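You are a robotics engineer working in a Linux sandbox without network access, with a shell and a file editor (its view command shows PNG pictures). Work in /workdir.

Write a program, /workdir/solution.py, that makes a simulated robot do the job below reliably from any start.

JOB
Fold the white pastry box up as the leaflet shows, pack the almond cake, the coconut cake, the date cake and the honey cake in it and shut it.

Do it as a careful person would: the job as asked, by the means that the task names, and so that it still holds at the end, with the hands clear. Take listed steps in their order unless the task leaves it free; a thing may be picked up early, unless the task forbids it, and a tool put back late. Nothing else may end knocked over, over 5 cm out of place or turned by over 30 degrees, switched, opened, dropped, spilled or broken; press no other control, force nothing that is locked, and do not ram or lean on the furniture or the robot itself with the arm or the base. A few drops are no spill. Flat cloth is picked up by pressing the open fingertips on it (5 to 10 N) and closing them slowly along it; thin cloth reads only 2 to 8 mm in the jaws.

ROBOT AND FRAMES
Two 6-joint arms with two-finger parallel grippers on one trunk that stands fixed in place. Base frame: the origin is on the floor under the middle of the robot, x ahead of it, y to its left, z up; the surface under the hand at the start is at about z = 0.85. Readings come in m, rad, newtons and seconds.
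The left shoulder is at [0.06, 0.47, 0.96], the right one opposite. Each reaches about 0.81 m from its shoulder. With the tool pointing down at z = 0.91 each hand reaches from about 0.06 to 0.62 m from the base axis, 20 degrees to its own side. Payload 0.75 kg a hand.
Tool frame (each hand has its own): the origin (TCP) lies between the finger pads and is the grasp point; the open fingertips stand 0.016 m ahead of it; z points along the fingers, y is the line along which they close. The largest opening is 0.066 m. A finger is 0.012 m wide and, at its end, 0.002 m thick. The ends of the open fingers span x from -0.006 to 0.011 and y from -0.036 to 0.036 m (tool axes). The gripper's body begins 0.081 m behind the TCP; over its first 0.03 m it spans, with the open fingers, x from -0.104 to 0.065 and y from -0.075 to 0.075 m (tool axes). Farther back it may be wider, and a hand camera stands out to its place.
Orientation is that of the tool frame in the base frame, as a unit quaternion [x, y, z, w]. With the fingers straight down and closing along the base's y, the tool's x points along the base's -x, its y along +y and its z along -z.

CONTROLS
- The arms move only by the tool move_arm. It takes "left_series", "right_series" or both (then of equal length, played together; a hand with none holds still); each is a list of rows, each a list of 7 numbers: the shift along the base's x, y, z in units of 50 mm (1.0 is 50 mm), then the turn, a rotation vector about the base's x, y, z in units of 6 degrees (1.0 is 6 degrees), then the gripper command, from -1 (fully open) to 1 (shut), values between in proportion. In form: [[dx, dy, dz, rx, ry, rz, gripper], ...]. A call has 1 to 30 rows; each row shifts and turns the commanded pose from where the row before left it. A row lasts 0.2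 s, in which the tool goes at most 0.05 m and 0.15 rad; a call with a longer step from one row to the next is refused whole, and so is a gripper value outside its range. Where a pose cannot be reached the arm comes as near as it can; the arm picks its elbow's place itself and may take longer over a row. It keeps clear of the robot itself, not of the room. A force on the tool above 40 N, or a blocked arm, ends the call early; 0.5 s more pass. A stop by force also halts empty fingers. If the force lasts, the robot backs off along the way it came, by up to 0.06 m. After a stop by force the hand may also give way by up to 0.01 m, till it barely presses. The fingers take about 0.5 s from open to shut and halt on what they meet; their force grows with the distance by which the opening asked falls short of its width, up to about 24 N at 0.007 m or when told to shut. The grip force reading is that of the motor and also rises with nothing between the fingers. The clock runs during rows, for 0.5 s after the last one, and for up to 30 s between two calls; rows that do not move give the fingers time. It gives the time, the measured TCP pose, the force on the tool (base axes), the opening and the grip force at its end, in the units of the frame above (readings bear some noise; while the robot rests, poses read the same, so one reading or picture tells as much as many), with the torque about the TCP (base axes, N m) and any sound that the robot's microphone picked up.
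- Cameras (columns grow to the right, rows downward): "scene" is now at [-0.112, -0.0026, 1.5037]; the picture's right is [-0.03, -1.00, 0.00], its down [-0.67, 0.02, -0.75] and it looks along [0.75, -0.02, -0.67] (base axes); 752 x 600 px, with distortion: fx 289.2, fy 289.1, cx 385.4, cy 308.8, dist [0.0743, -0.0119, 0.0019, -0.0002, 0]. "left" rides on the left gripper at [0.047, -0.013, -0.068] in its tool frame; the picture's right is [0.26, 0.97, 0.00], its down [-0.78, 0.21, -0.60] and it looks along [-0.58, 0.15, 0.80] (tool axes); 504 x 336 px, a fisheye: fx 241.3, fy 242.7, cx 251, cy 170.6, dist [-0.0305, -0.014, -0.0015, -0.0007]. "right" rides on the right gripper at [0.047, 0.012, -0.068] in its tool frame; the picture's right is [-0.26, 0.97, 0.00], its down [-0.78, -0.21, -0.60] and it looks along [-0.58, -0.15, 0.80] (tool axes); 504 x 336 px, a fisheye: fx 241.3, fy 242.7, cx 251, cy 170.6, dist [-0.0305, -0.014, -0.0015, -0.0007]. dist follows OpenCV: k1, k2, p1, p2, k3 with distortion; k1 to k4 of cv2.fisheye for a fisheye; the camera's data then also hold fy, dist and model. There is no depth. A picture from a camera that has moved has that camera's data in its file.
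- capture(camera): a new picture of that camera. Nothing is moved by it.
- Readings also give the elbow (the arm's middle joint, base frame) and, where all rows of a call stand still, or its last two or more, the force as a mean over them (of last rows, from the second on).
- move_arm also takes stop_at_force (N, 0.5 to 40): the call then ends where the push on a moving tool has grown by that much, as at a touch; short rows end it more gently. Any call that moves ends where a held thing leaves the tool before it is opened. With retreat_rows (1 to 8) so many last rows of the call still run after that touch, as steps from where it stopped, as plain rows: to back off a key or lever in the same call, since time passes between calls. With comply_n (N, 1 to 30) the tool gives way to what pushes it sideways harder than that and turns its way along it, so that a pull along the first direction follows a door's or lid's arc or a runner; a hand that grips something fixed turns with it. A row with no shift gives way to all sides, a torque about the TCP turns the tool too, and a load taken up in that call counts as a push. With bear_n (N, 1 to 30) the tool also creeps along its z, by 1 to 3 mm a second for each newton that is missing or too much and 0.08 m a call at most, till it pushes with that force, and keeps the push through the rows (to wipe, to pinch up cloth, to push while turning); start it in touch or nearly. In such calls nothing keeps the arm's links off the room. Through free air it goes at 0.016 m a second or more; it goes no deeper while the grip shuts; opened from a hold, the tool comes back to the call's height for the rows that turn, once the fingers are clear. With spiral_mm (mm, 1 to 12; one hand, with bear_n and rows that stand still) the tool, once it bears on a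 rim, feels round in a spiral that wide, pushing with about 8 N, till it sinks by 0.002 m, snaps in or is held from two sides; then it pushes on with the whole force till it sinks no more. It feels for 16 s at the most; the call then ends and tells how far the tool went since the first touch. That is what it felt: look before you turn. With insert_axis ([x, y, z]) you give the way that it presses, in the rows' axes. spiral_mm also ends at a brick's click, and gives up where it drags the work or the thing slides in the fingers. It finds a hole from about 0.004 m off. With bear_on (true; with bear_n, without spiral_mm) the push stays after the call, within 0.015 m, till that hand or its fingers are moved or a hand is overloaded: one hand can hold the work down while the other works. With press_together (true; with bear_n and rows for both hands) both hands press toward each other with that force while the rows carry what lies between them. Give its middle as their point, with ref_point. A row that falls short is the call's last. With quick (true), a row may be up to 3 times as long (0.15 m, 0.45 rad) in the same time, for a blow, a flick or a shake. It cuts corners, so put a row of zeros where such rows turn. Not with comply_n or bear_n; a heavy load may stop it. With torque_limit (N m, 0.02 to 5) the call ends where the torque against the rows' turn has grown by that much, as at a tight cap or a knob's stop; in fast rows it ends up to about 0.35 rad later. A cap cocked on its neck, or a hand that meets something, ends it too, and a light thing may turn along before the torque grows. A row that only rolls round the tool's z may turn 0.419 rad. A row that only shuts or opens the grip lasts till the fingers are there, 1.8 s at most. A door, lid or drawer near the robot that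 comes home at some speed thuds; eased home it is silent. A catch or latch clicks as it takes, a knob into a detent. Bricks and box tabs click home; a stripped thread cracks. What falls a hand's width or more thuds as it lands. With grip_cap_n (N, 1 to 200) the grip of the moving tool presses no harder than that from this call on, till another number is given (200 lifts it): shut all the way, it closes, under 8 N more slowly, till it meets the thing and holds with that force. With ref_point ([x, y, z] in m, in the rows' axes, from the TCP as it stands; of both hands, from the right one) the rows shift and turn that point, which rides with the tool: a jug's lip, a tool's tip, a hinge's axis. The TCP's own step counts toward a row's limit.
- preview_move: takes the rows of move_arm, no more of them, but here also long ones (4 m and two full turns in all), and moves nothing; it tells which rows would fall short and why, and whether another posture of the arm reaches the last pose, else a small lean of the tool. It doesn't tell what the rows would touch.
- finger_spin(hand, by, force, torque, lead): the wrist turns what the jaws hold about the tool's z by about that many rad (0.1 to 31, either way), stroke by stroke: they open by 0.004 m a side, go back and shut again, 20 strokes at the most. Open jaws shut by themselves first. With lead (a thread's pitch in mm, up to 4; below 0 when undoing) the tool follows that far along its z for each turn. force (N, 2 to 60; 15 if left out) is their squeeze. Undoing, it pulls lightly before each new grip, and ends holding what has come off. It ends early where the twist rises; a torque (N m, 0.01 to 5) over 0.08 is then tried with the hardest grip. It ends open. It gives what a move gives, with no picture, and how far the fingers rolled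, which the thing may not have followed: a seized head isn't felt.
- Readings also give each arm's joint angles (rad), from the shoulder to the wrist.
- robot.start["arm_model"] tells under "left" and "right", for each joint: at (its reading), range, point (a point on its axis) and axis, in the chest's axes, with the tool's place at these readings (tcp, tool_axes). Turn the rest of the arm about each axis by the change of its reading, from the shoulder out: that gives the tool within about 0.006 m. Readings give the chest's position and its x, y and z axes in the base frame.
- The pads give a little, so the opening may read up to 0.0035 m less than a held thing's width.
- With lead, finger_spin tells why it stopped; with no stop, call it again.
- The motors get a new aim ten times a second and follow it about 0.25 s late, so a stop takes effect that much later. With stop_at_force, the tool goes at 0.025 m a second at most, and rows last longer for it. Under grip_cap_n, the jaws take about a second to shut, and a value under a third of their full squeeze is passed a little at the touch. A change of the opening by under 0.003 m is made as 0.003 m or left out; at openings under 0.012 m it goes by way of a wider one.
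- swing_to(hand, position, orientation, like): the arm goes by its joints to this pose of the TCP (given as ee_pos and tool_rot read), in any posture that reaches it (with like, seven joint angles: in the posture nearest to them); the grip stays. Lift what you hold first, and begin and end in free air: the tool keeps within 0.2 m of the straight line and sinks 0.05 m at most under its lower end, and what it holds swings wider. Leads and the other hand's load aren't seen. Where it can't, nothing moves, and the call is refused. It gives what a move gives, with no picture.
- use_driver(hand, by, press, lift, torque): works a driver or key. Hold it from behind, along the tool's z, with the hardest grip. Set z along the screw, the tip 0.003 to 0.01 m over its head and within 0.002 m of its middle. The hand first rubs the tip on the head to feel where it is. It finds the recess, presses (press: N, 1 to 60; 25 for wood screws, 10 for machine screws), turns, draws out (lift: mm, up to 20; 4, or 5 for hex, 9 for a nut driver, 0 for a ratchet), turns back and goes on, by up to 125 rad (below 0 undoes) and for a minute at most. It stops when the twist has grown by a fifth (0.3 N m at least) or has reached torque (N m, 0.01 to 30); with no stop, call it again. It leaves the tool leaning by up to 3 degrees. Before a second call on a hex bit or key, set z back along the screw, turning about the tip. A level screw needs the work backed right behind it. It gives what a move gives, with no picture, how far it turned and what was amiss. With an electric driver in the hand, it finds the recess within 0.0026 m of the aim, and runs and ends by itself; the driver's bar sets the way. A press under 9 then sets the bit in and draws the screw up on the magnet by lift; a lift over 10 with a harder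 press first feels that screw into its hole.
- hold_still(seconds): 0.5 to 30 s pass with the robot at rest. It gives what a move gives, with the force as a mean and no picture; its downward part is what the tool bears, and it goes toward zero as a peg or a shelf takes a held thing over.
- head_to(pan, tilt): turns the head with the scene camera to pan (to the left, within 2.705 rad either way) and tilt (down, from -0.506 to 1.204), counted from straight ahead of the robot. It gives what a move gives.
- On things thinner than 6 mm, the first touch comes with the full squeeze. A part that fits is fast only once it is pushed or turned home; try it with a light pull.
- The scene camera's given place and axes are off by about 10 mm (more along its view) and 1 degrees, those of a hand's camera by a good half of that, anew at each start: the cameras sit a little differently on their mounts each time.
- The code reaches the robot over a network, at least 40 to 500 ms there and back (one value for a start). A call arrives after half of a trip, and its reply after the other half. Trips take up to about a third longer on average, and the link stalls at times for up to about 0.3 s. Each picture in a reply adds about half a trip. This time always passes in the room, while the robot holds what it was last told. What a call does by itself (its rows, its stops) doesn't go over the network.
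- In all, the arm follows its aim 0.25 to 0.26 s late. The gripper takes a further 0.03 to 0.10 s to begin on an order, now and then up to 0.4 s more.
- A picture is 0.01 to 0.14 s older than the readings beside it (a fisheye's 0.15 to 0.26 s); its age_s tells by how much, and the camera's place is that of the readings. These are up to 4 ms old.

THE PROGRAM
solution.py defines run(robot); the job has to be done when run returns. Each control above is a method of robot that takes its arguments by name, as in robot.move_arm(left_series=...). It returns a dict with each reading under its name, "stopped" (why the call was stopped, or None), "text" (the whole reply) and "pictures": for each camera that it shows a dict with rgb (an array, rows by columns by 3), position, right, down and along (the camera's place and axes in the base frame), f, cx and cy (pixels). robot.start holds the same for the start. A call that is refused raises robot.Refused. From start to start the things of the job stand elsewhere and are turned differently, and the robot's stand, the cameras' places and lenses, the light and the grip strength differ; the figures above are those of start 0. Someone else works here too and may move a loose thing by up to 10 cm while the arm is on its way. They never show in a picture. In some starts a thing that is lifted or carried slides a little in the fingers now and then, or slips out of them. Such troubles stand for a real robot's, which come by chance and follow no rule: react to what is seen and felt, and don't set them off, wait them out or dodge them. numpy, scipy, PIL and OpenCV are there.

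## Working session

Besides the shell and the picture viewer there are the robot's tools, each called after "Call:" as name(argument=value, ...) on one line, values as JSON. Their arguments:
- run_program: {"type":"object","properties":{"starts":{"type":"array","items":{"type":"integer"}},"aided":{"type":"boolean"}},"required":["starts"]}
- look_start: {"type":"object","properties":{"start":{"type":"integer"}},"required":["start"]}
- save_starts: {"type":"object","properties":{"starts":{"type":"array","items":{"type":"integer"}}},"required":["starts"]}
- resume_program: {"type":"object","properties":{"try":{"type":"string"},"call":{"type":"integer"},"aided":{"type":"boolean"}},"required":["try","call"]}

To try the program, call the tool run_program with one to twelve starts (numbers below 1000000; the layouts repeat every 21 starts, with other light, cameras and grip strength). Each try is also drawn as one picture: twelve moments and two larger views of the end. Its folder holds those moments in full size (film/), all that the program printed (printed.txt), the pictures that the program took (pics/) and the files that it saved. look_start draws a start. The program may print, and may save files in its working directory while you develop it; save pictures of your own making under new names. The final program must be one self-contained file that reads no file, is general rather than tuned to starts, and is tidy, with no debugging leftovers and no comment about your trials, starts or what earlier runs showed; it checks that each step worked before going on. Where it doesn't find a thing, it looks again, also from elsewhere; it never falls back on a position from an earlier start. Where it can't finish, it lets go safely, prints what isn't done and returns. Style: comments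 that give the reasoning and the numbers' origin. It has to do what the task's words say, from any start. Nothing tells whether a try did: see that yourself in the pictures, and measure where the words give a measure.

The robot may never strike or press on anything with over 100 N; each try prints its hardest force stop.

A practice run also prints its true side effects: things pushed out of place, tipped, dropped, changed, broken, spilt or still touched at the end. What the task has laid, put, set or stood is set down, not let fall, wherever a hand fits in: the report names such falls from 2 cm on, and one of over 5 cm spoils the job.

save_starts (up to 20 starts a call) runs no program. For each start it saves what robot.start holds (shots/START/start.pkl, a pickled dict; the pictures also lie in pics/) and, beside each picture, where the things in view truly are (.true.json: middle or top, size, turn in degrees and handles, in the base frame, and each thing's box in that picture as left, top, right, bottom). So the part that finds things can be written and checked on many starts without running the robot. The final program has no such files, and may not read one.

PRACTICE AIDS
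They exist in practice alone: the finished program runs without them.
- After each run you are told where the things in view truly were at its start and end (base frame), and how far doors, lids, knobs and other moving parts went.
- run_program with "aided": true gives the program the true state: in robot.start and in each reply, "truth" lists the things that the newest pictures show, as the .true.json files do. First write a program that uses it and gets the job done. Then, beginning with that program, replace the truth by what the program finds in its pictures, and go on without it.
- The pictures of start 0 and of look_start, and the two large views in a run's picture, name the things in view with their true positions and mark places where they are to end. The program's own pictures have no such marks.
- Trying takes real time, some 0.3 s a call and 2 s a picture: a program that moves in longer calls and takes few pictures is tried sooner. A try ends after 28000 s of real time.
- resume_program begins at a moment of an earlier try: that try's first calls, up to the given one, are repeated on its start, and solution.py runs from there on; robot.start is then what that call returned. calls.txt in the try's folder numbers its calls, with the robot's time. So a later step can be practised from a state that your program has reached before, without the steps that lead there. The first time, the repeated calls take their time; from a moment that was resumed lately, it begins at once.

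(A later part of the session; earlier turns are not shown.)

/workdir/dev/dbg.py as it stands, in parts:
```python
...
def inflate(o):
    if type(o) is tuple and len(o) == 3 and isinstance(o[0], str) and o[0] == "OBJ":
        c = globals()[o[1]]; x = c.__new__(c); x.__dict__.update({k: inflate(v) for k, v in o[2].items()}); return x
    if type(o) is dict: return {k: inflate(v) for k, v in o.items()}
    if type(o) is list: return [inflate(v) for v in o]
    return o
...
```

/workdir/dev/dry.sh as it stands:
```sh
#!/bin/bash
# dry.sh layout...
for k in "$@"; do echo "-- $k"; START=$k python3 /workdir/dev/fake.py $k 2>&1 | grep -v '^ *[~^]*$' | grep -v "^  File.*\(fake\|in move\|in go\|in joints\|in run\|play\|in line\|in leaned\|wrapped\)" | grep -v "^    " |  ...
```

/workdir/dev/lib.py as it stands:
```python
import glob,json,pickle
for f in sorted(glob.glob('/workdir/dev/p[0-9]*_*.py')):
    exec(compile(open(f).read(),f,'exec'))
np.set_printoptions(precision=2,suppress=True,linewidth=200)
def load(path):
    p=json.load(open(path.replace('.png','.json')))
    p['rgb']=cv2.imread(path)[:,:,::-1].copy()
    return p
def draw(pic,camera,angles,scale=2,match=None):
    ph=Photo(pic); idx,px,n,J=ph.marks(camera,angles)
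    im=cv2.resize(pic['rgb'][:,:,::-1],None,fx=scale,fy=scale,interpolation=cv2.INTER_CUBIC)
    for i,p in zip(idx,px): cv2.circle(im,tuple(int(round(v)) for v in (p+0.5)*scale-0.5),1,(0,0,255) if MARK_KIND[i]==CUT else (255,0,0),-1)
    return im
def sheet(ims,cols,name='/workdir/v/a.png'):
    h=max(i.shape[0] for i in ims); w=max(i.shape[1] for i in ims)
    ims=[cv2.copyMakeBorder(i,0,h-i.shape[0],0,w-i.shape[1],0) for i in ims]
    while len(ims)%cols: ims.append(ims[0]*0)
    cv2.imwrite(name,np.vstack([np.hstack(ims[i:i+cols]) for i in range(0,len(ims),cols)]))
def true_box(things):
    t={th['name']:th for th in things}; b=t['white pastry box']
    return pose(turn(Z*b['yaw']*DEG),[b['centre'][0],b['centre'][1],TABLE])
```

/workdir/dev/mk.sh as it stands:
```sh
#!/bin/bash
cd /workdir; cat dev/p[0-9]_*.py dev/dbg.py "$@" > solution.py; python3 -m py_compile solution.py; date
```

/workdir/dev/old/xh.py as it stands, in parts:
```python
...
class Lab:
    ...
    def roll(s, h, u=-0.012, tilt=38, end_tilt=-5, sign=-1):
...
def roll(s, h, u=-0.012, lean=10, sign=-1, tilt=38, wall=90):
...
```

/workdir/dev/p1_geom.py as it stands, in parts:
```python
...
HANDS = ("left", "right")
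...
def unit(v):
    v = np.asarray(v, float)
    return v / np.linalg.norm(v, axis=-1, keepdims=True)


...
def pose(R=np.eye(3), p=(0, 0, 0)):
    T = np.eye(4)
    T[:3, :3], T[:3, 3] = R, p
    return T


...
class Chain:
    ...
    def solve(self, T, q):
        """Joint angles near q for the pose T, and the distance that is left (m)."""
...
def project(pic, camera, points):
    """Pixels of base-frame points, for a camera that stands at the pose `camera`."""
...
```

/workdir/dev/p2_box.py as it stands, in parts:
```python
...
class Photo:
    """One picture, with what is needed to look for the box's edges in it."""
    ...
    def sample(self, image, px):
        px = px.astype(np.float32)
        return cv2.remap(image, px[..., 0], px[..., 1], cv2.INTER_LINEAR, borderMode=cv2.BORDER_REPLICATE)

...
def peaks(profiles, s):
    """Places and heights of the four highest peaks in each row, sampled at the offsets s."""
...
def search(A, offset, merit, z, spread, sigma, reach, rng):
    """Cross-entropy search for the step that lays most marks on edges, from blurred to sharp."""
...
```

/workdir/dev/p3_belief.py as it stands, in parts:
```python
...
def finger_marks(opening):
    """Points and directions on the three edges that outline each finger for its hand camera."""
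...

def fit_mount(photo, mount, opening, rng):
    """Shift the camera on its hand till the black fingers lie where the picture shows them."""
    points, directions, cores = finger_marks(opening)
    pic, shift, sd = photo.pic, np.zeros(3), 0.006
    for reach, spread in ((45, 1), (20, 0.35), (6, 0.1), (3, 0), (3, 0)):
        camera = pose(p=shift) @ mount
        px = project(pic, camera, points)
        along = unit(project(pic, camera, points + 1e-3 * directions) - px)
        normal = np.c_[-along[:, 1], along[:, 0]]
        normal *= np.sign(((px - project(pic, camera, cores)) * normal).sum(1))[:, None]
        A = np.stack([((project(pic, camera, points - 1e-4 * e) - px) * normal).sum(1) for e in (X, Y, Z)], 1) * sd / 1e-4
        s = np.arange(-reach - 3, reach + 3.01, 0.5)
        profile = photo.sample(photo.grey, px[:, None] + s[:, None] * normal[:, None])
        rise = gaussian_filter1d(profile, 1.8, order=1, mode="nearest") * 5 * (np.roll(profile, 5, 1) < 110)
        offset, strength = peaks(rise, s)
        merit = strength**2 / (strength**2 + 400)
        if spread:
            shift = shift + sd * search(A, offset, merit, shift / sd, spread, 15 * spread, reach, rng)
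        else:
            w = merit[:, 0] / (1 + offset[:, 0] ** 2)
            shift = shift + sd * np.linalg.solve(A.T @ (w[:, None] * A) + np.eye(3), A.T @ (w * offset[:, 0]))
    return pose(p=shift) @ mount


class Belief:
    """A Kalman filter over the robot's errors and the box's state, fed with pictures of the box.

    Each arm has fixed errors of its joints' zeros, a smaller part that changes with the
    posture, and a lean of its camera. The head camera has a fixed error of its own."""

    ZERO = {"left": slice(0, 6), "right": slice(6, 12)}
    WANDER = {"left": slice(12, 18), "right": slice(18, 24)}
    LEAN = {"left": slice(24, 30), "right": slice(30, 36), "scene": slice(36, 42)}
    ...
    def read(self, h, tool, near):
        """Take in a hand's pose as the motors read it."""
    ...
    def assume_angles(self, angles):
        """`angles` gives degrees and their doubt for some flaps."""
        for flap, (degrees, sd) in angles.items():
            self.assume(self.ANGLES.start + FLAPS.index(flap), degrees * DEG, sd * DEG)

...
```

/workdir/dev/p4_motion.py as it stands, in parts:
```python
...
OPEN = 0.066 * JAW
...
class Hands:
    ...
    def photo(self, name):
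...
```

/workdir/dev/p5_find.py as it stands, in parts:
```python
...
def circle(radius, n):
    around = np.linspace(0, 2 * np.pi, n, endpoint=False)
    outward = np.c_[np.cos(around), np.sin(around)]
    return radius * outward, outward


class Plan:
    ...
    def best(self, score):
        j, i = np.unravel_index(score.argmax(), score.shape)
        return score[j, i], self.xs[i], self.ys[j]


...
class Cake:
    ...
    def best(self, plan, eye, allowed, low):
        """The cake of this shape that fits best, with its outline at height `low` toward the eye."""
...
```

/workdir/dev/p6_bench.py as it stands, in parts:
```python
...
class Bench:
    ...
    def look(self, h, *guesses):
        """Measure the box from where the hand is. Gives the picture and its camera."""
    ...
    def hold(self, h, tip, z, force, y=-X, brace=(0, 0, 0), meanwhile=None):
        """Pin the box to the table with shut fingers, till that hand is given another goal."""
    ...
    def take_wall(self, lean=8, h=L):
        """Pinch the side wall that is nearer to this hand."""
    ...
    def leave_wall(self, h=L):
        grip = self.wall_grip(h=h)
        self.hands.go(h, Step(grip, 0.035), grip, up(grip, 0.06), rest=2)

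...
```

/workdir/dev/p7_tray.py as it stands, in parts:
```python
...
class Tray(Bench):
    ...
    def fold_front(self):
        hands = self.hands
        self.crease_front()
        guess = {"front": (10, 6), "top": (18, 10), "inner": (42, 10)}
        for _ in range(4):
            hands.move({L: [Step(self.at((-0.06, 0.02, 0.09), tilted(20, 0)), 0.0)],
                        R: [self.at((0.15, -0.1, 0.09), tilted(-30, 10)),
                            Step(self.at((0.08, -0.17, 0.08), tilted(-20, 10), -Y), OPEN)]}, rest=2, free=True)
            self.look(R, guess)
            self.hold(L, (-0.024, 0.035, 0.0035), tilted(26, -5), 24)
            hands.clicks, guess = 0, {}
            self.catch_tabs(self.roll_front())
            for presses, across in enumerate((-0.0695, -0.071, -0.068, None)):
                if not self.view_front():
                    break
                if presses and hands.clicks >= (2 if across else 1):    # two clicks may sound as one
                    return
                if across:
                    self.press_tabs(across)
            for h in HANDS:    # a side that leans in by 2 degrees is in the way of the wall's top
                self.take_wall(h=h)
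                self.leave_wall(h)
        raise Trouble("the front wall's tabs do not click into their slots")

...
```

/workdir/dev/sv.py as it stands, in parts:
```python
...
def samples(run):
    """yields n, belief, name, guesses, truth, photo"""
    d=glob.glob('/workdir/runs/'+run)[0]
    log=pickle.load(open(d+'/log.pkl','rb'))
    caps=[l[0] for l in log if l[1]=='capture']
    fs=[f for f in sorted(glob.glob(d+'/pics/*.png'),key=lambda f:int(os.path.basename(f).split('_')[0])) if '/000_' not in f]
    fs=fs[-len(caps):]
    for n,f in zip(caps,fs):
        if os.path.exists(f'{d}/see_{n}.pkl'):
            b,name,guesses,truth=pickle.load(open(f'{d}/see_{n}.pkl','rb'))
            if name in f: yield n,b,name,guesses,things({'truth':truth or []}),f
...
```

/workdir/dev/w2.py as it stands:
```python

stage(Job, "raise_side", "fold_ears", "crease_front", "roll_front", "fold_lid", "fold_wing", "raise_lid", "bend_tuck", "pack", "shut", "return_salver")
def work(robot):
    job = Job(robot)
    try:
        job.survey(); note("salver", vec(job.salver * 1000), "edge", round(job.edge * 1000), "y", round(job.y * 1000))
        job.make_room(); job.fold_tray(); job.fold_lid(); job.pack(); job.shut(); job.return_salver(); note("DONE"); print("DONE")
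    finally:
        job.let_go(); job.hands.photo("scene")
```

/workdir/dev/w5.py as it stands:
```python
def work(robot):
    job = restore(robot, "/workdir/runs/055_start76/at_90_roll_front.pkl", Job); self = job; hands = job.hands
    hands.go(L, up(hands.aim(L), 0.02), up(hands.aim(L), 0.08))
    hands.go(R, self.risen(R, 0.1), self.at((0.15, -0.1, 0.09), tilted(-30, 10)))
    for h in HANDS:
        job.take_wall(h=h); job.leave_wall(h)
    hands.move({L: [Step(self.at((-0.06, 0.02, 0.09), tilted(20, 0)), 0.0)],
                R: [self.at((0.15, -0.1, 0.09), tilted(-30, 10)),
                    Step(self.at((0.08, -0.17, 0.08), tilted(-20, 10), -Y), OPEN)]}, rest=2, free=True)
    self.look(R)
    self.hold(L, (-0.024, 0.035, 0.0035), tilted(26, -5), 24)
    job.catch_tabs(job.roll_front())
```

```bash
cd /workdir; cat > dev/t_m.py <<'E'
import sys
exec(open('/workdir/dev/sv.py').read())
def mdraw(pic,mount,op):
    pts,_,_=finger_marks(op); px=project(pic,mount,pts)
    im=cv2.resize(pic['rgb'][:,:,::-1],None,fx=2,fy=2,interpolation=cv2.INTER_CUBIC)
    for p in px: cv2.circle(im,tuple(int(round(v)) for v in (p+0.5)*2-0.5),2,(0,0,255),-1)
    return im[150:650,170:850]
if __name__=='__main__':
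  ims=[]
  for n,b,name,guesses,t,f in samples('055_start81'):
    if n in (2,3):
        b=inflate(b); pic=load(f)
        print(name,(b.mount[name][:3,3]-b.given_mount[name][:3,3])*1000)
        ims+=[mdraw(pic,b.given_mount[name],OPEN),mdraw(pic,b.mount[name],OPEN)]
  sheet(ims,2)
E
python3 dev/t_m.py
```

```text
left [ 1.15 -4.66 -4.95]
right [ 2.44 -1.64 -4.58]
```

View /workdir/v/a.png

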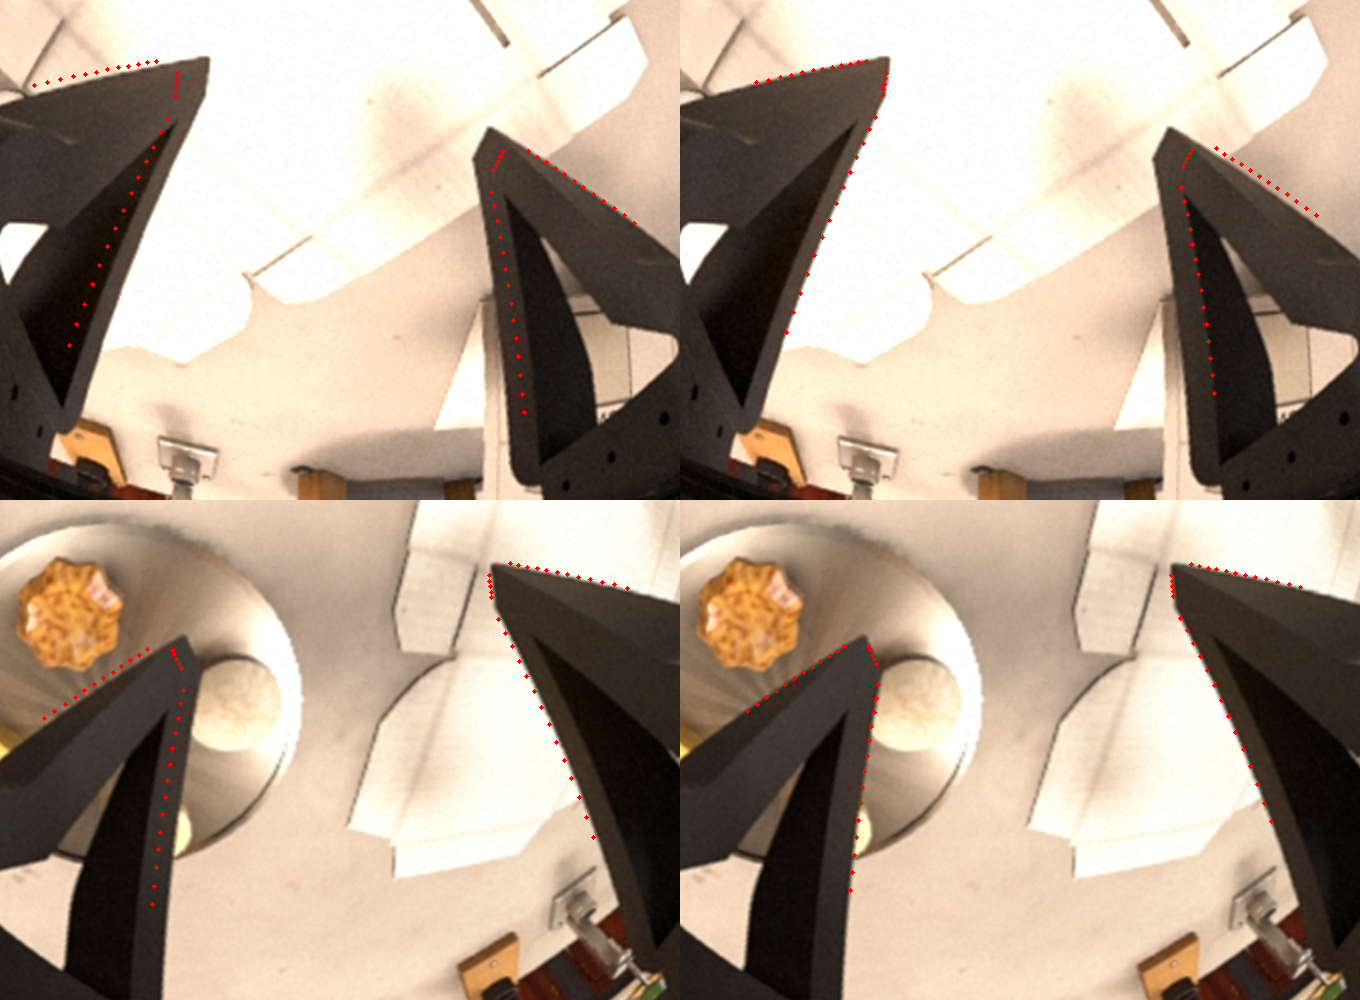

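```bash
cd /workdir; cp dev/p3_belief.py keep/p3_054.py; python3 - <<'E'
p='dev/p3_belief.py'; s=open(p).read()
old=s[s.index("def fit_mount("):s.index("class Belief:")]
new='''def fit_mount(photo, mount, opening, rng):
    """Shift the camera on its hand till the black fingers lie where the picture shows them."""
    points, directions, cores = finger_marks(opening)
    pic, sd = photo.pic, 0.006

    def fit(shift):
        for reach, spread in ((45, 1), (20, 0.35), (6, 0.1), (3, 0), (3, 0)):
            camera = pose(p=shift) @ mount
            px = project(pic, camera, points)
            along = unit(project(pic, camera, points + 1e-3 * directions) - px)
            normal = np.c_[-along[:, 1], along[:, 0]]
            normal *= np.sign(((px - project(pic, camera, cores)) * normal).sum(1))[:, None]
            A = np.stack([((project(pic, camera, points - 1e-4 * e) - px) * normal).sum(1) for e in (X, Y, Z)], 1) * sd / 1e-4
            s = np.arange(-reach - 3, reach + 3.01, 0.5)
            profile = photo.sample(photo.grey, px[:, None] + s[:, None] * normal[:, None])
            rise = gaussian_filter1d(profile, 1.8, order=1, mode="nearest") * 5 * (np.roll(profile, 5, 1) < 110)
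            offset, strength = peaks(rise, s)
            merit = strength**2 / (strength**2 + 1200)    # the outline has more contrast than edges within it
            w = merit[:, 0] / (1 + offset[:, 0] ** 2)
            if spread:
                shift = shift + sd * search(A, offset, merit, shift / sd, spread, 15 * spread, reach, rng)
            else:
                shift = shift + sd * np.linalg.solve(A.T @ (w[:, None] * A) + np.eye(3), A.T @ (w * offset[:, 0]))
        return w.mean(), shift

    # The camera's place is least certain along its view, so the search starts at several depths.
    fits = [fit(depth * mount[:3, 2]) for depth in (0, -0.006, 0.006, -0.012, 0.012)]
    return pose(p=max(fits, key=itemgetter(0))[1]) @ mount


'''
open(p,'w').write(s.replace(old,new))
E
cat > dev/t_m2.py <<'E'
exec(open('/workdir/dev/sv.py').read())
src=open('/workdir/dev/p3_belief.py').read()
exec(src[src.index("def fit_mount("):src.index("class Belief:")].replace("    return pose(p=max(fits","    global FITS; FITS=fits\n    return pose(p=max(fits"))
seen=set()
for d in sorted(glob.glob('runs/0[3-5]*_start*'),reverse=True):
    s=d.split('start')[1]
    if s in seen or not os.path.exists(d+'/see_2.pkl') or not os.path.exists(d+'/log.pkl'): continue
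    seen.add(s); out=[]; got=set()
    for n,b,name,guesses,t,f in samples(os.path.basename(d)):
        if name in got or name=='scene': continue
        got.add(name); b=inflate(b); t0=time.time(); m=fit_mount(Photo(load(f)),b.given_mount[name],OPEN,b.rng)
        dd=np.linalg.norm(m[:3,3]-b.mount[name][:3,3])*1000; best=max(FITS,key=lambda x:x[0])
        out.append(f"{name[0]} {best[0]:.2f} ok{sum(np.linalg.norm(f[1]-best[1])<0.001 for f in FITS)} |{np.linalg.norm(best[1])*1000:.0f}| d{dd:.1f}")
        if len(got)==2: break
    print(s,'  '.join(out),end=' ;  ' if len(seen)%2 else '\n')
print(time.time()-t0)
E
python3 dev/t_m2.py
```

```text
81 l 0.82 ok4 |19| d13.6  r 0.73 ok5 |5| d0.1 ;  76 l 0.65 ok5 |8| d0.2  r 0.71 ok5 |10| d0.0
87 l 0.58 ok5 |5| d0.1  r 0.76 ok5 |1| d0.2 ;  74 l 0.81 ok5 |7| d0.0  r 0.67 ok5 |6| d0.1
73 l 0.73 ok5 |12| d0.0  r 0.64 ok5 |2| d0.0 ;  72 l 0.82 ok5 |5| d0.2  r 0.77 ok5 |8| d0.2
71 l 0.78 ok5 |5| d0.0  r 0.67 ok5 |12| d0.1 ;  70 l 0.83 ok5 |3| d0.2  r 0.71 ok5 |8| d0.1
69 l 0.83 ok5 |11| d0.0  r 0.62 ok5 |11| d0.1 ;  101 l 0.79 ok5 |11| d0.0  r 0.69 ok5 |6| d0.0
82 l 0.69 ok5 |10| d0.2  r 0.71 ok5 |5| d0.2 ;  80 l 0.84 ok5 |2| d0.2  r 0.61 ok5 |6| d0.1
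75 l 0.79 ok5 |7| d0.0  r 0.65 ok5 |6| d0.0 ;  68 l 0.69 ok5 |19| d0.1  r 0.60 ok5 |13| d0.2
67 l 0.78 ok5 |5| d0.0  r 0.69 ok5 |6| d0.1 ;  66 l 0.86 ok5 |5| d0.0  r 0.84 ok5 |9| d0.0
65 l 0.84 ok5 |12| d0.0  r 0.52 ok5 |10| d0.3 ;  64 l 0.64 ok5 |8| d0.2  r 0.75 ok5 |5| d0.0
61 l 0.81 ok5 |4| d0.0  r 0.72 ok5 |8| d0.0 ;  59 l 0.70 ok5 |9| d0.2  r 0.73 ok5 |8| d0.0
58 l 0.88 ok5 |6| d0.0  r 0.69 ok5 |6| d0.1 ;  54 l 0.72 ok5 |6| d0.1  r 0.78 ok5 |6| d0.2
49 l 0.76 ok5 |16| d0.1  r 0.63 ok5 |4| d0.1 ;  45 l 0.87 ok5 |11| d0.2  r 0.63 ok5 |8| d0.2
44 l 0.80 ok5 |8| d0.0  r 0.74 ok5 |8| d0.0 ;  168 l 0.87 ok5 |10| d0.2  r 0.66 ok5 |6| d0.1
41 l 0.85 ok5 |8| d0.0  r 0.74 ok5 |6| d0.1 ;  39 l 0.81 ok5 |18| d7.8  r 0.76 ok5 |4| d0.0
38 l 0.90 ok5 |15| d0.2  r 0.59 ok5 |1| d0.3 ;  36 l 0.92 ok5 |5| d0.2  r 0.70 ok5 |5| d0.3
35 l 0.86 ok5 |10| d0.2  r 0.78 ok5 |7| d0.2 ;  31 l 0.58 ok5 |9| d0.1  r 0.64 ok5 |8| d0.1
29 l 0.79 ok5 |12| d0.0  r 0.70 ok5 |10| d0.1 ;  28 l 0.77 ok5 |12| d0.2  r 0.76 ok5 |4| d0.2
40 l 0.71 ok5 |8| d0.0  r 0.69 ok5 |5| d0.0 ;  34 l 0.77 ok5 |11| d0.1  r 0.61 ok4 |11| d0.3
32 l 0.88 ok5 |13| d0.2  r 0.61 ok5 |8| d0.3 ;  30 l 0.78 ok5 |7| d0.2  r 0.62 ok5 |12| d0.1
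27 l 0.83 ok5 |6| d0.0  r 0.67 ok5 |4| d0.1 ;  26 l 0.81 ok5 |6| d0.0  r 0.89 ok5 |6| d0.0
25 l 0.76 ok5 |9| d0.0  r 0.76 ok5 |8| d0.0 ;  22 l 0.74 ok5 |4| d0.2  r 0.69 ok5 |4| d0.1
37 l 0.87 ok5 |6| d0.0  r 0.56 ok5 |5| d0.0 ;  33 l 0.68 ok5 |6| d0.1  r 0.55 ok5 |12| d0.1
24 l 0.88 ok5 |7| d0.0  r 0.76 ok5 |7| d0.0 ;  23 l 0.83 ok5 |4| d0.2  r 0.82 ok5 |6| d0.2
21 l 0.84 ok5 |8| d0.0  r 0.62 ok5 |4| d0.1 ;  0.3217027187347412
```

```bash
cd /workdir; python3 - <<'E'
p='dev/p7_tray.py'; s=open(p).read()
s=s.replace('''            for h in HANDS:    # a side that leans in by 2 degrees is in the way of the wall's top
                self.take_wall(h=h)
                self.leave_wall(h)
        raise''','''        raise''')
s=s.replace('''        guess = {"front": (10, 6), "top": (18, 10), "inner": (42, 10)}
        for _ in range(4):
''','''        self.belief.assume_angles({"front": (10, 6), "top": (18, 10), "inner": (42, 10)})
        for _ in range(4):
            for h in HANDS:    # a pinch sets a side upright; leaning in by 2 degrees, it jams the wall's top
                self.take_wall(h=h)
                self.leave_wall(h)
''')
s=s.replace("            self.look(R, guess)\n            self.hold(L, (-0.024","            self.look(R)\n            self.hold(L, (-0.024")
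s=s.replace("hands.clicks, guess = 0, {}","hands.clicks = 0")
open(p,'w').write(s)
E
grep -n "def fold_front" -A26 dev/p7_tray.py; dev/mk.sh dev/w2.py; dev/dry.sh 17 13 2>&1 | grep -v fold_ear | cut -c1-150
```

```text
247:    def fold_front(self):
248-        hands = self.hands
249-        self.crease_front()
250-        self.belief.assume_angles({"front": (10, 6), "top": (18, 10), "inner": (42, 10)})
251-        for _ in range(4):
252-            for h in HANDS:    # a pinch sets a side upright; leaning in by 2 degrees, it jams the wall's top
253-                self.take_wall(h=h)
254-                self.leave_wall(h)
255-            hands.move({L: [Step(self.at((-0.06, 0.02, 0.09), tilted(20, 0)), 0.0)],
256-                        R: [self.at((0.15, -0.1, 0.09), tilted(-30, 10)),
257-                            Step(self.at((0.08, -0.17, 0.08), tilted(-20, 10), -Y), OPEN)]}, rest=2, free=True)
258-            self.look(R)
259-            self.hold(L, (-0.024, 0.035, 0.0035), tilted(26, -5), 24)
260-            hands.clicks = 0
261-            self.catch_tabs(self.roll_front())
262-            for presses, across in enumerate((-0.0695, -0.071, -0.068, None)):
263-                if not self.view_front():
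264-                    break
265-                if presses and hands.clicks >= (2 if across else 1):    # two clicks may sound as one
266-                    return
267-                if across:
268-                    self.press_tabs(across)
269-        raise Trouble("the front wall's tabs do not click into their slots")
270-
271-    def fold_tray(self):
272-        self.drag_blank(0.37, self.y)
273-        for h in HANDS:
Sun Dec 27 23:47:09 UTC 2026
-- 17
call 166 fold_wing:1605: row 4/4 hands 16 mm L bar R bar
call 182 raise_lid:1635: row 10/10 hands 19 mm L bar R bar
call 189 bend_tuck:1674: row 10/10 hands 19 mm L motor R bar
DONE
end: call 272 time 506
-- 13
call 144 fold_wing:1605: row 4/4 hands 19 mm L bar R bar
call 154 raise_lid:1635: row 10/10 hands 19 mm L bar R bar
call 161 bend_tuck:1674: row 10/10 hands 19 mm L motor R bar
call 226  right limit 28 q5 11 jump 28
DONE
end: call 237 time 451
```

Call:
run_program(starts=[76,81], aided=true)

```text
start 76: the program ran to its end; ended at 578 s after 236 calls; force stops 0; side effects: none; picture: runs/061_start76/film.png
truly, at the start (base frame, m): white pastry box middle [0.351, 0.066, 0.851], turned -109.0 degrees; almond cake middle [0.397, -0.317, 0.864], turned 16.0 degrees; white pastry box inside top [0.353, 0.066, 0.853], turned -109.0 degrees; coconut cake middle [0.438, -0.244, 0.864], turned -74.0 degrees; date cake middle [0.324, -0.276, 0.863], turned -74.0 degrees; honey cake middle [0.364, -0.203, 0.863], turned 16.0 degrees; white pastry box right side middle [0.315, -0.037, 0.851], turned to 0.0 degrees (shut 90.0, open 0.0); white pastry box front wall middle [0.257, 0.099, 0.851], turned to -0.0 degrees (shut 90.0, open 0.0); white pastry box right front ear middle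 [0.219, -0.003, 0.851], turned to -0.0 degrees (shut 90.0, open 0.0); white pastry box wall top middle [0.233, 0.107, 0.851], turned to -0.0 degrees (shut 90.0, open 0.0); white pastry box inner wall middle [0.209, 0.116, 0.851], turned to -0.0 degrees (shut 90.0, open 0.0); white pastry box right back ear middle [0.408, -0.069, 0.851], turned to 0.0 degrees (shut 90.0, open 0.0); white pastry box back wall middle [0.445, 0.034, 0.851], turned to -0.0 degrees (shut 90.0, open 0.0); white pastry box left side middle [0.387, 0.169, 0.851], turned to 0.0 degrees (shut 90.0, open 0.0); white pastry box left front ear middle [0.291, 0.203, 0.851], turned to 0.0 degrees (shut 90.0, open 0.0); cake salver middle [0.381, -0.26, 0.853], turned -29.0 degrees
truly, at the end (base frame, m): white pastry box middle [0.322, 0.043, 0.851], turned -94.0 degrees; white pastry box inside top [0.324, 0.043, 0.853], turned -94.0 degrees; white pastry box wall top middle [0.248, 0.048, 0.897], turned to 89.8 degrees (shut 90.0, open 0.0); white pastry box lid flap middle [0.257, 0.048, 0.878], turned to 86.7 degrees (shut 90.0, open 0.0); white pastry box front wall middle [0.245, 0.048, 0.874], turned to 89.3 degrees (shut 90.0, open 0.0); white pastry box inner wall middle [0.252, 0.048, 0.874], turned to 89.3 degrees (shut 90.0, open 0.0); white pastry box lid middle [0.329, 0.043, 0.896], turned to 92.8 degrees (shut 90.0, open 0.0); white pastry box left side middle [0.328, 0.129, 0.874], turned to 89.6 degrees (shut 90.0, open 0.0); white pastry box right lid wing middle [0.321, -0.037, 0.879], turned to 97.5 degrees (shut 90.0, open 0.0); white pastry box right side middle [0.316, -0.043, 0.874], turned to 90.7 degrees (shut 90.0, open 0.0); white pastry box back wall middle [0.399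, 0.038, 0.874], turned to 87.2 degrees (shut 90.0, open 0.0); cake salver middle [0.381, -0.26, 0.853], turned -29.0 degrees; orange half middle [0.595, -0.425, 0.868], turned 83.0 degrees; orange half middle [0.68, -0.425, 0.868], turned 88.0 degrees
truly, parts that move: white pastry box right side turns from 90 (shut) to 0 (open) degrees: 0 at the start, 0 to 161.4 on the way, 90.7 at the end; white pastry box front wall turns from 90 (shut) to 0 (open) degrees: -0 at the start, -0 to 90.6 on the way, 89.3 at the end; white pastry box right front ear turns from 90 (shut) to 0 (open) degrees: -0 at the start, -78.9 to 172 on the way, 89.6 at the end; white pastry box wall top turns from 90 (shut) to 0 (open) degrees: -0 at the start, -0 to 90.4 on the way, 89.8 at the end; white pastry box inner wall turns from 90 (shut) to 0 (open) degrees: -0 at the start, -0 to 133.6 on the way, 89.3 at the end; white pastry box right back ear turns from 90 (shut) to 0 (open) degrees: 0 at the start, -78.9 to 172 on the way, 89.4 at the end; white pastry box back wall turns from 90 (shut) to 0 (open) degrees: -0 at the start, -2.3 to 90.6 on the way, 87.2 at the end; white pastry box left side turns from 90 (shut) to 0 (open) degrees: 0 at the start, 0 to 161.1 on the way, 89.6 at the end
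DONE

start 81: the program ran to its end; ended at 525 s after 261 calls; force stops 0; side effects: none; picture: runs/061_start81/film.png
truly, at the start (base frame, m): white pastry box middle [0.369, 0.182, 0.851], turned -122.0 degrees; almond cake middle [0.434, -0.144, 0.864], turned 76.0 degrees; white pastry box inside top [0.37, 0.182, 0.853], turned -122.0 degrees; coconut cake middle [0.391, -0.072, 0.864], turned -14.0 degrees; date cake middle [0.362, -0.187, 0.863], turned -14.0 degrees; honey cake middle [0.319, -0.115, 0.863], turned 76.0 degrees; white pastry box right side middle [0.31, 0.09, 0.851], turned to 0.0 degrees (shut 90.0, open 0.0); white pastry box front wall middle [0.285, 0.236, 0.851], turned to -0.0 degrees (shut 90.0, open 0.0); white pastry box right front ear middle [0.225, 0.145, 0.851], turned to -0.0 degrees (shut 90.0, open 0.0); cake salver middle [0.376, -0.13, 0.853], turned 31.0 degrees; white pastry box wall top middle [0.263, 0.25, 0.851], turned to -0.0 degrees (shut 90.0, open 0.0); white pastry box right back ear middle [0.394, 0.038, 0.851], turned to 0.0 degrees (shut 90.0, open 0.0); white pastry box back wall middle [0.453, 0.129, 0.851], turned to -0.0 degrees (shut 90.0, open 0.0); white pastry box inner wall middle [0.242, 0.263, 0.851], turned to -0.0 degrees (shut 90.0, open 0.0); white pastry box left side middle [0.428, 0.275, 0.851], turned to 0.0 degrees (shut 90.0, open 0.0); white pastry box left front ear middle [0.342, 0.329, 0.851], turned to -0.0 degrees (shut 90.0, open 0.0)
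truly, at the end (base frame, m): white pastry box middle [0.331, 0.111, 0.851], turned -91.0 degrees; white pastry box inside top [0.333, 0.111, 0.853], turned -91.0 degrees; white pastry box wall top middle [0.258, 0.112, 0.897], turned to 90.2 degrees (shut 90.0, open 0.0); white pastry box lid flap middle [0.266, 0.112, 0.877], turned to 86.4 degrees (shut 90.0, open 0.0); white pastry box front wall middle [0.254, 0.112, 0.874], turned to 89.3 degrees (shut 90.0, open 0.0); white pastry box inner wall middle [0.262, 0.112, 0.874], turned to 88.9 degrees (shut 90.0, open 0.0); white pastry box lid middle [0.338, 0.111, 0.896], turned to 93.2 degrees (shut 90.0, open 0.0); cake salver middle [0.365, -0.133, 0.853], turned 32.0 degrees; white pastry box left side middle [0.333, 0.197, 0.874], turned to 89.8 degrees (shut 90.0, open 0.0); white pastry box right lid wing middle [0.334, 0.031, 0.879], turned to 98.0 degrees (shut 90.0, open 0.0); white pastry box right side middle [0.329, 0.025, 0.874], turned to 90.5 degrees (shut 90.0, open 0.0); white pastry box back wall middle [0.409, 0.109, 0.874], turned to 87.3 degrees (shut 90.0, open 0.0); orange half middle [0.595, -0.325, 0.868], turned 84.0 degrees; orange half middle [0.593, -0.409, 0.868], turned 85.0 degrees; orange middle [0.551, -0.5, 0.886]; orange half middle [0.68, -0.324, 0.868], turned 88.0 degrees
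truly, parts that move: white pastry box right side turns from 90 (shut) to 0 (open) degrees: 0 at the start, 0 to 161.1 on the way, 90.5 at the end; white pastry box front wall turns from 90 (shut) to 0 (open) degrees: -0 at the start, -0 to 90.6 on the way, 89.3 at the end; white pastry box right front ear turns from 90 (shut) to 0 (open) degrees: -0 at the start, -78.8 to 172 on the way, 89.6 at the end; white pastry box wall top turns from 90 (shut) to 0 (open) degrees: -0 at the start, -0 to 91.3 on the way, 90.2 at the end; white pastry box right back ear turns from 90 (shut) to 0 (open) degrees: 0 at the start, -78.9 to 172 on the way, 89.9 at the end; white pastry box back wall turns from 90 (shut) to 0 (open) degrees: -0 at the start, -3.6 to 90.5 on the way, 87.3 at the end; white pastry box inner wall turns from 90 (shut) to 0 (open) degrees: -0 at the start, -0 to 132.5 on the way, 88.9 at the end; white pastry box left side turns from 90 (shut) to 0 (open) degrees: 0 at the start, 0 to 161.4 on the way, 89.8 at the end
DONE
```

```bash
cd /workdir; sed -n '/== pack/,/== shut/p' runs/061_start76/out.txt | cut -c1-200; echo; grep -h "left the tool" runs/05[03]*/out.txt runs/061*/out.txt | grep put_cake | cut -c1-220; cat dev/p5_find.py | sed -n 55,128p
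```

```text
== pack call 166
[167 409s] take_wall:1196 L -85,-16,81 off 1,-1,0 F -5,-2,-1 op 35.0 R 150,-30,89 off 0,0,-1 F -5,2,0 op 0.0 |   
  (168) see left 0.64 0.0s err -3,-3,-1 to 86/90 in 93/89 lw 95/90
[169 413s] take_wall:1200 L -86,-16,26 off 1,-1,0 F 1,0,3 op 2.0 | box=277,31,-93 ba=29  
[170 415s] carry_wall:1215 L -88,-16,26 off -2,-1,0 F -1,-2,2 op 2.0 | box=321,37,-91 ls=90  
[171 417s] leave_wall:1209 L -87,-14,84 off 0,1,-2 F 1,0,-3 op 35.0 |   
  (172) see left 0.64 0.1s err -2,-5,0 to 86/90 in 93/89 lw 95/90
[173 421s] pack:1907 L -190,-60,118 off 0,0,-2 F 3,2,1 op 68.1 |   
[174 424s] view_table:1085 R 326,8,152 off 0,1,2 F 0,-1,-3 op 68.3 |   
  salver 0.69 cake err -5,-5
[176 427s] view_table:1085 R 324,17,141 off 0,1,1 F 1,-3,0 op 68.3 |   
  (177) cake 0.90 105 date err -6,-5 yaw -74.0
  (178) see left 0.54 1.7s err -2,-6,0 to 86/90 in 93/89
[179 436s] take_cake:1855 R 335,12,71 off 0,2,0 F 0,-4,-1 op 68.3 |   
  (180) cake 0.84 110 date err -4,-9 yaw -74.0
[181 439s] take_cake:1860 R 315,4,11 off -1,-2,-1 F -1,1,2 op 53.9 |   
[182 442s] take_cake:1862 R 315,3,10 off -1,-3,-2 F 0,0,1 op 31.0 | dat=321,-277,863  
[183 446s] put_cake:1878 R -44,-21,35 off -1,-2,1 F -1,1,2 op 31.0 | dat=300,81,885  
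[184 448s] put_cake:1878 R -45,-22,12 off -2,-3,3 F 0,0,4 op 31.0 | dat=299,82,862  
[185 450s] put_cake:1887 R -44,-21,11 off -1,-2,2 F 1,-1,2 op 42.4 |   
[186 452s] put_cake:1888 R -43,-19,86 off 0,0,-3 F -1,-1,-4 op 42.4 |   
[187 456s] view_table:1085 R 325,13,139 off 1,0,-1 F -2,4,1 op 68.3 |   
  (188) cake 0.70  almo err -4,-9
  (189) see left 0.57 1.7s err -2,-6,0 to 86/90 in 93/89
[190 464s] take_cake:1855 R 378,80,71 off 1,0,0 F 0,0,2 op 68.3 |   
  (191) cake 0.79  almo err -7,-12
[192 467s] take_cake:1860 R 355,75,12 off -3,-1,0 F 0,1,2 op 65.1 |   
[193 471s] take_cake:1862 R 356,74,10 off -2,-3,-2 F 0,-1,1 op 37.8 | alm=393,-317,864  
[194 475s] put_cake:1878 R -20,25,36 off -3,-5,2 F -1,-1,2 op 38.0 | alm=346,57,891  
[195 477s] put_cake:1878 R -17,30,9 off 0,0,0 F -1,2,1 op 38.0 | alm=351,54,863  
[196 479s] put_cake:1887 R -17,30,8 off 0,0,-1 F 0,-1,2 op 51.4 |   
[197 480s] put_cake:1888 R -17,30,88 off 0,0,-1 F -1,0,-2 op 51.4 | li=23  
[198 485s] view_table:1085 R 324,13,140 off 1,0,0 F -3,4,1 op 68.1 |   
  (199) cake 0.73  coco err -6,-6
  (200) see left 0.59 0.1s err -2,-6,0 to 86/90 in 93/89
[201 492s] take_cake:1855 R 301,118,72 off 0,0,1 F 0,0,2 op 68.1 |   
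  (202) cake 0.74  coco err -7,-11
[203 494s] take_cake:1860 R 281,115,12 off -2,-2,0 F 0,1,3 op 63.9 |   
[204 498s] take_cake:1862 R 281,114,11 off -3,-3,-1 F 1,-1,2 op 41.5 | coc=433,-242,864  
[205 502s] put_cake:1878 R 14,-23,36 off -3,-4,1 F 0,-1,3 op 41.5 | coc=298,23,889  
[206 503s] put_cake:1878 R 16,-20,10 off -1,-1,0 F -1,0,3 op 41.5 | coc=300,21,863  
[207 505s] put_cake:1887 R 17,-20,9 off 0,-1,-2 F -2,1,2 op 52.9 |   
[208 506s] put_cake:1888 R 17,-18,86 off 0,1,-4 F -1,1,-4 op 52.9 |   
[209 511s] view_table:1085 R 324,13,138 off 0,0,-2 F -2,4,0 op 68.3 |   
  (210) cake 0.72  hone err -8,-6
  (211) see left 0.60 0.1s err -2,-6,0 to 86/90 in 93/89
[212 517s] take_cake:1855 R 261,40,71 off 0,0,0 F 0,0,2 op 68.3 |   
  (213) cake 0.52  hone err -7,-8
[214 520s] take_cake:1860 R 240,40,12 off -1,-2,0 F 0,1,3 op 65.1 |   
[215 524s] take_cake:1862 R 239,38,10 off -2,-3,-2 F 0,0,2 op 38.0 | hon=358,-202,863  
[216 528s] put_cake:1878 R 42,27,36 off -1,-3,1 F 0,1,2 op 38.0 | hon=348,-6,890  
[217 529s] put_cake:1878 R 40,27,11 off -3,-3,1 F -1,0,2 op 37.8 | hon=347,-4,865  
[218 531s] put_cake:1887 R 42,27,10 off -1,-3,1 F 1,-2,2 op 51.4 | hon=347,-4,862 rbe=86  
[219 533s] put_cake:1888 R 42,31,87 off -1,1,-2 F -1,1,-2 op 51.4 |   
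[220 537s] pack:1922 R 99,-51,109 off -1,-1,-1 F -6,3,0 op 0.0 |   
== shut call 220

[214 463s] put_cake:1852 R 222,103,76 off 179,73,40 F 0,0,1 op 23.2 | alm=414,-176,864  STOP in row 4 (right hand): the held thing left the tool; the commanded 
[228 444s] put_cake:1852 R 286,101,76 off 243,71,42 F 0,1,-3 op 25.5 | coc=424,-229,864  STOP in row 4 (right hand): the held thing left the tool; the commanded 
    plan, eye, found = Plan(photo, camera, TABLE + CARD), camera[:3, 3], []
    poses, cut = panel_poses(angles), MARK_KIND == CUT
    T = np.array([poses[name] for name in NAMES])[MARK_PANEL[cut]]
    points = np.einsum("nij,nj->ni", T[:, :3, :3], MARK_PLACE[cut]) + T[:, :3, 3]
    further = points + 0.002 * np.einsum("nij,nj->ni", T[:, :3, :3], np.cross(Z, MARK_OUT[cut]))
    for yaw in yaws:
        B = pose(turn(yaw * Z), (*near, TABLE))
        seen = ~hidden(poses, apply(inverse(B), eye), points, MARK_PANEL[cut])
        a, b = (on_plane(eye, apply(B, p[seen]), TABLE + CARD) for p in (points, further))
        found.append((*plan.best(plan.slide(a - near, unit(b - a)[:, ::-1] * (1, -1))), yaw))
    return max(found)


def find_salver(photo, camera, near=(0.45, 0.03), half=(0.42, 0.62)):
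    plan = Plan(Photo(photo.pic, 0.25), camera, TABLE + SALVER_H, near, half, 0.003)
    score, x, y = plan.best(plan.slide(*circle(SALVER_R, 150)))
    return score, np.array([x, y])


class Cake:
    """A cake as one picture shows it. `yaw` is that of the date cake's long axis, else None."""

    def __init__(self, score, place, yaw):
        self.score, self.place, self.yaw = score, place, yaw
        self.kind, self.width = ("round", 0.046) if yaw is None else ("date", 0.036)

    def outline(self):
        if self.yaw is None:
            return circle(0.022, 48)
        corners = np.array([(0.027, 0), (0, 0.018), (-0.027, 0), (0, -0.018)]) @ turn(self.yaw * Z)[:2, :2].T
        sides = np.roll(corners, -1, 0) - corners
        return (np.vstack([corners + t * sides for t in np.linspace(0.1, 0.9, 12)]),
                np.tile(unit(sides)[:, ::-1] * (1, -1), (12, 1)))

    def best(self, plan, eye, allowed, low):
        """The cake of this shape that fits best, with its outline at height `low` toward the eye."""
        points, normals = self.outline()
        height = np.where(normals @ (self.place - eye[:2]) < 0, low, CAKE_TOP)
        seen = on_plane(eye, np.c_[self.place + points, TABLE + height], TABLE + CAKE_TOP)
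        score, *place = plan.best(plan.slide(seen - self.place, normals) * allowed)
        return Cake(score, np.array(place), self.yaw)


def find_cake(photo, camera, near, radius, kinds, allowed=None):
    """The likeliest cake of these kinds ("round", "date") within `radius` of a place.
    `allowed` tells for an array of places where it may be."""
    plan = Plan(Photo(photo.pic, 0.2), camera, TABLE + CAKE_TOP, near, (radius + 0.04,) * 2, 0.002)
    eye, places = camera[:3, 3], np.dstack(np.meshgrid(plan.xs, plan.ys))
    free = (np.linalg.norm(places - near, axis=2) < radius) & (allowed(places) if allowed else True)
    # By the light, the date cake's flat top stands out or its whole body.
    shapes = [(None, CAKE_FOOT)] * ("round" in kinds)
    shapes += [(yaw * DEG, low) for yaw in range(0, 180, 5) for low in (CAKE_FOOT, CAKE_TOP)] * ("date" in kinds)
    for _ in range(2):    # the second time in the perspective of the cake's own place
        # Of so many rhombs one always fits a little, so they are given a handicap.
        cake = max((Cake(0, near, yaw).best(plan, eye, free, low) for yaw, low in shapes),
                   key=lambda c: c.score - 0.07 * (c.kind == "date"))
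        near, free = cake.place, free & (np.linalg.norm(places - cake.place, axis=2) < 0.012)
    # The domed cakes are widest 14 mm above the table; the date cake's top is at 22 mm.
    place, height = (cake.place, 0.014) if cake.kind == "round" else (cake.best(plan, eye, free, CAKE_TOP).place, 0.022)
    return Cake(cake.score, on_plane(eye, np.r_[place, TABLE + CAKE_TOP][None], TABLE + height)[0], cake.yaw)


def find_table_edge(photo, camera):
    """Score, x at y = 0 and slope of the table's near edge, where its top turns to its darker face."""
    plan = Plan(photo, camera, TABLE, (0.25, 0.1), (0.12, 0.35), 0.002)
    rise = np.clip(10 * np.gradient(plan.light.mean(2), axis=1), 0, 1)
    rows, found = np.arange(len(plan.ys))[:, None], []
    for slope in np.arange(-0.14, 0.14, 0.005):
        columns = np.arange(len(plan.xs)) + (slope * plan.ys / plan.cell)[:, None]
        score = map_coordinates(rise, np.broadcast_arrays(rows, columns), order=1).mean(0)
        found.append((score.max(), slope, score))
    most, slope, score = max(found, key=lambda f: f[0])
    top = np.flatnonzero((score > 0.6 * most) & (score >= np.roll(score, 1)) & (score >= np.roll(score, -1)))[-1]
    return score[top], plan.xs[top], slope
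```

```bash
cd /workdir; for f in $(grep -l "put_cake.*left the tool" runs/0[3-6]*/out.txt); do echo $f; grep -B3 -A2 "put_cake.*left the tool" $f | cut -c1-170; done; python3 - <<'E'
import pickle,glob,re,collections
for d in sorted(glob.glob('/workdir/runs/05[03]*')+glob.glob('/workdir/runs/061*')):
    L={n:(k,r) for n,_,k,r in pickle.load(open(d+'/log.pkl','rb'))}
    s=[]
    lines=open(d+'/out.txt').read().split('\n')
    for a,b in zip(lines,lines[1:]):
        if re.match(r'\[\d+ \d+s\] take_cake',a) and re.match(r'\[\d+ \d+s\] put_cake',b):
            n=int(a[1:].split()[0]); r=L[n][1]; r2=L[n+1][1]
            s.append('%s %.0f/%.1fN>%.0f%s'%((re.findall(r'\| (\w\w\w)',b) or ['?'])[0],r['right_opening']*1035,r['right_finger_force'],r2['right_opening']*1035,' SLIP' if 'STOP' in b else ''))
    print(d[-11:],' | '.join(s))
E
```

```text
runs/045_start40/out.txt
  (264) cake 0.81  coco err -2,-4
[265 494s] take_cake:1776 R 302,81,13 off -1,-1,1 F 0,1,2 op 63.7 |   
[266 497s] take_cake:1777 R 301,80,11 off -2,-2,-1 F 0,0,2 op 43.0 | coc=450,-196,864  
[267 499s] put_cake:1792 R 299,81,76 off 257,57,41 F 0,1,0 op 34.5 | coc=448,-197,864  STOP in row 4 (right hand): the held thing left the tool; the commanded 
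[268 502s] put_cake:1796 R 37,23,46 off -5,-1,11 F 4,-3,0 op 21.8 |   
[269 503s] put_cake:1792 R 40,22,20 off -2,-2,10 F -2,1,2 op 12.6 |   
--
  (278) cake 0.78  coco err -3,-5
[279 520s] take_cake:1776 R 302,75,12 off -1,-1,0 F 0,0,3 op 64.1 |   
[280 524s] take_cake:1777 R 302,74,10 off -2,-2,-2 F 0,0,2 op 40.2 | coc=444,-196,864  
[281 526s] put_cake:1792 R 299,74,75 off 257,50,41 F -1,1,0 op 10.9 | coc=441,-196,864  STOP in row 4 (right hand): the held thing left the tool; the commanded 
[282 527s] put_cake:1799 R 298,74,75 off -1,0,0 F -1,3,0 op 51.0 |   
[283 530s] put_cake:1800 R 39,22,101 off -3,-2,13 F 3,-2,0 op 51.0 |   
runs/050_start68/out.txt
  (211) cake 0.78  almo err 4,-1
[212 457s] take_cake:1834 R 224,104,14 off -2,-1,2 F 0,2,3 op 65.2 |   
[213 461s] take_cake:1836 R 224,103,12 off -2,-2,0 F 0,0,2 op 40.7 | alm=415,-176,864  
[214 463s] put_cake:1852 R 222,103,76 off 179,73,40 F 0,0,1 op 23.2 | alm=414,-176,864  STOP in row 4 (right hand): the held thing left the tool; the commanded 
[215 465s] put_cake:1854 R 222,102,75 off 0,-1,-1 F 0,0,1 op 0.0 |   
[216 467s] put_cake:1861 R 223,102,74 off 0,-1,-1 F 0,1,1 op 51.2 |   
runs/050_start75/out.txt
  (225) cake 0.53  coco err 7,-7
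[226 439s] take_cake:1834 R 288,100,11 off -3,-2,-1 F 0,0,3 op 65.1 |   
[227 442s] take_cake:1836 R 288,99,10 off -3,-3,-2 F 0,1,2 op 38.2 | coc=428,-229,864  
[228 444s] put_cake:1852 R 286,101,76 off 243,71,42 F 0,1,-3 op 25.5 | coc=424,-229,864  STOP in row 4 (right hand): the held thing left the tool; the commanded 
[229 446s] put_cake:1854 R 284,99,75 off -2,-2,-1 F 0,0,1 op 0.0 |   
[230 447s] put_cake:1861 R 285,99,75 off -1,-2,-1 F 1,-1,1 op 51.0 |   
050_start64 alm 41/2.7N>41 | dat 33/3.5N>32 | coc 42/1.9N>42 | hon 40/2.2N>40
050_start65 coc 38/10.8N>39 | dat 32/3.4N>32 | hon 37/12.8N>36 | alm 42/2.7N>42
050_start66 alm 39/2.6N>39 | hon 40/2.4N>40 | coc 41/2.7N>41 | dat 33/2.8N>33
050_start67 coc 42/2.5N>42 | dat 31/4.6N>31 | alm 39/10.6N>39 | hon 40/3.0N>40
050_start68 dat 32/4.1N>32 | coc 43/1.6N>43 | hon 40/2.2N>40 | alm 41/2.6N>23 SLIP | alm 41/2.7N>41
050_start75 alm 42/3.0N>42 | dat 31/5.0N>31 | hon 36/1.6N>37 | coc 38/8.4N>25 SLIP | coc 40/2.6N>40
050_start80 dat 31/4.2N>31 | coc 39/7.7N>39 | hon 40/1.9N>40 | alm 41/2.3N>41
050_start82 alm 39/3.1N>40 | dat 31/5.2N>31 | hon 40/3.0N>40 | coc 41/3.0N>43
53_start101 coc 43/2.0N>42 | alm 42/2.3N>42 | dat 33/2.3N>33 | hon 41/1.8N>40
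053_start69 coc 40/3.6N>40 | alm 39/8.6N>40 | dat 31/4.5N>31 | hon 40/2.2N>40
053_start70 coc 42/1.8N>42 | dat 31/5.5N>31 | hon 37/8.8N>40 | alm 39/1.3N>41
053_start71 dat 33/3.3N>33 | hon 40/2.7N>40 | alm 42/2.3N>42 | coc 42/3.1N>42
053_start72 coc 41/2.4N>41 | hon 39/2.5N>39 | dat 31/4.3N>31 | alm 41/3.4N>41
053_start73 coc 42/2.1N>42 | dat 31/4.1N>31 | hon 39/3.7N>39 | alm 40/4.5N>40
053_start74 dat 31/3.1N>31 | coc 43/1.7N>43 | hon 41/2.0N>41 | alm 38/8.5N>38
053_start87 alm 43/2.3N>43 | coc 41/2.7N>41 | hon 40/3.0N>40 | dat 33/2.7N>33
061_start76 dat 31/5.2N>31 | alm 38/9.4N>38 | coc 42/2.1N>42 | hon 38/4.0N>38
061_start81 dat 31/5.0N>31 | hon 40/2.7N>40 | alm 40/7.2N>39 | coc 41/2.9N>41
```

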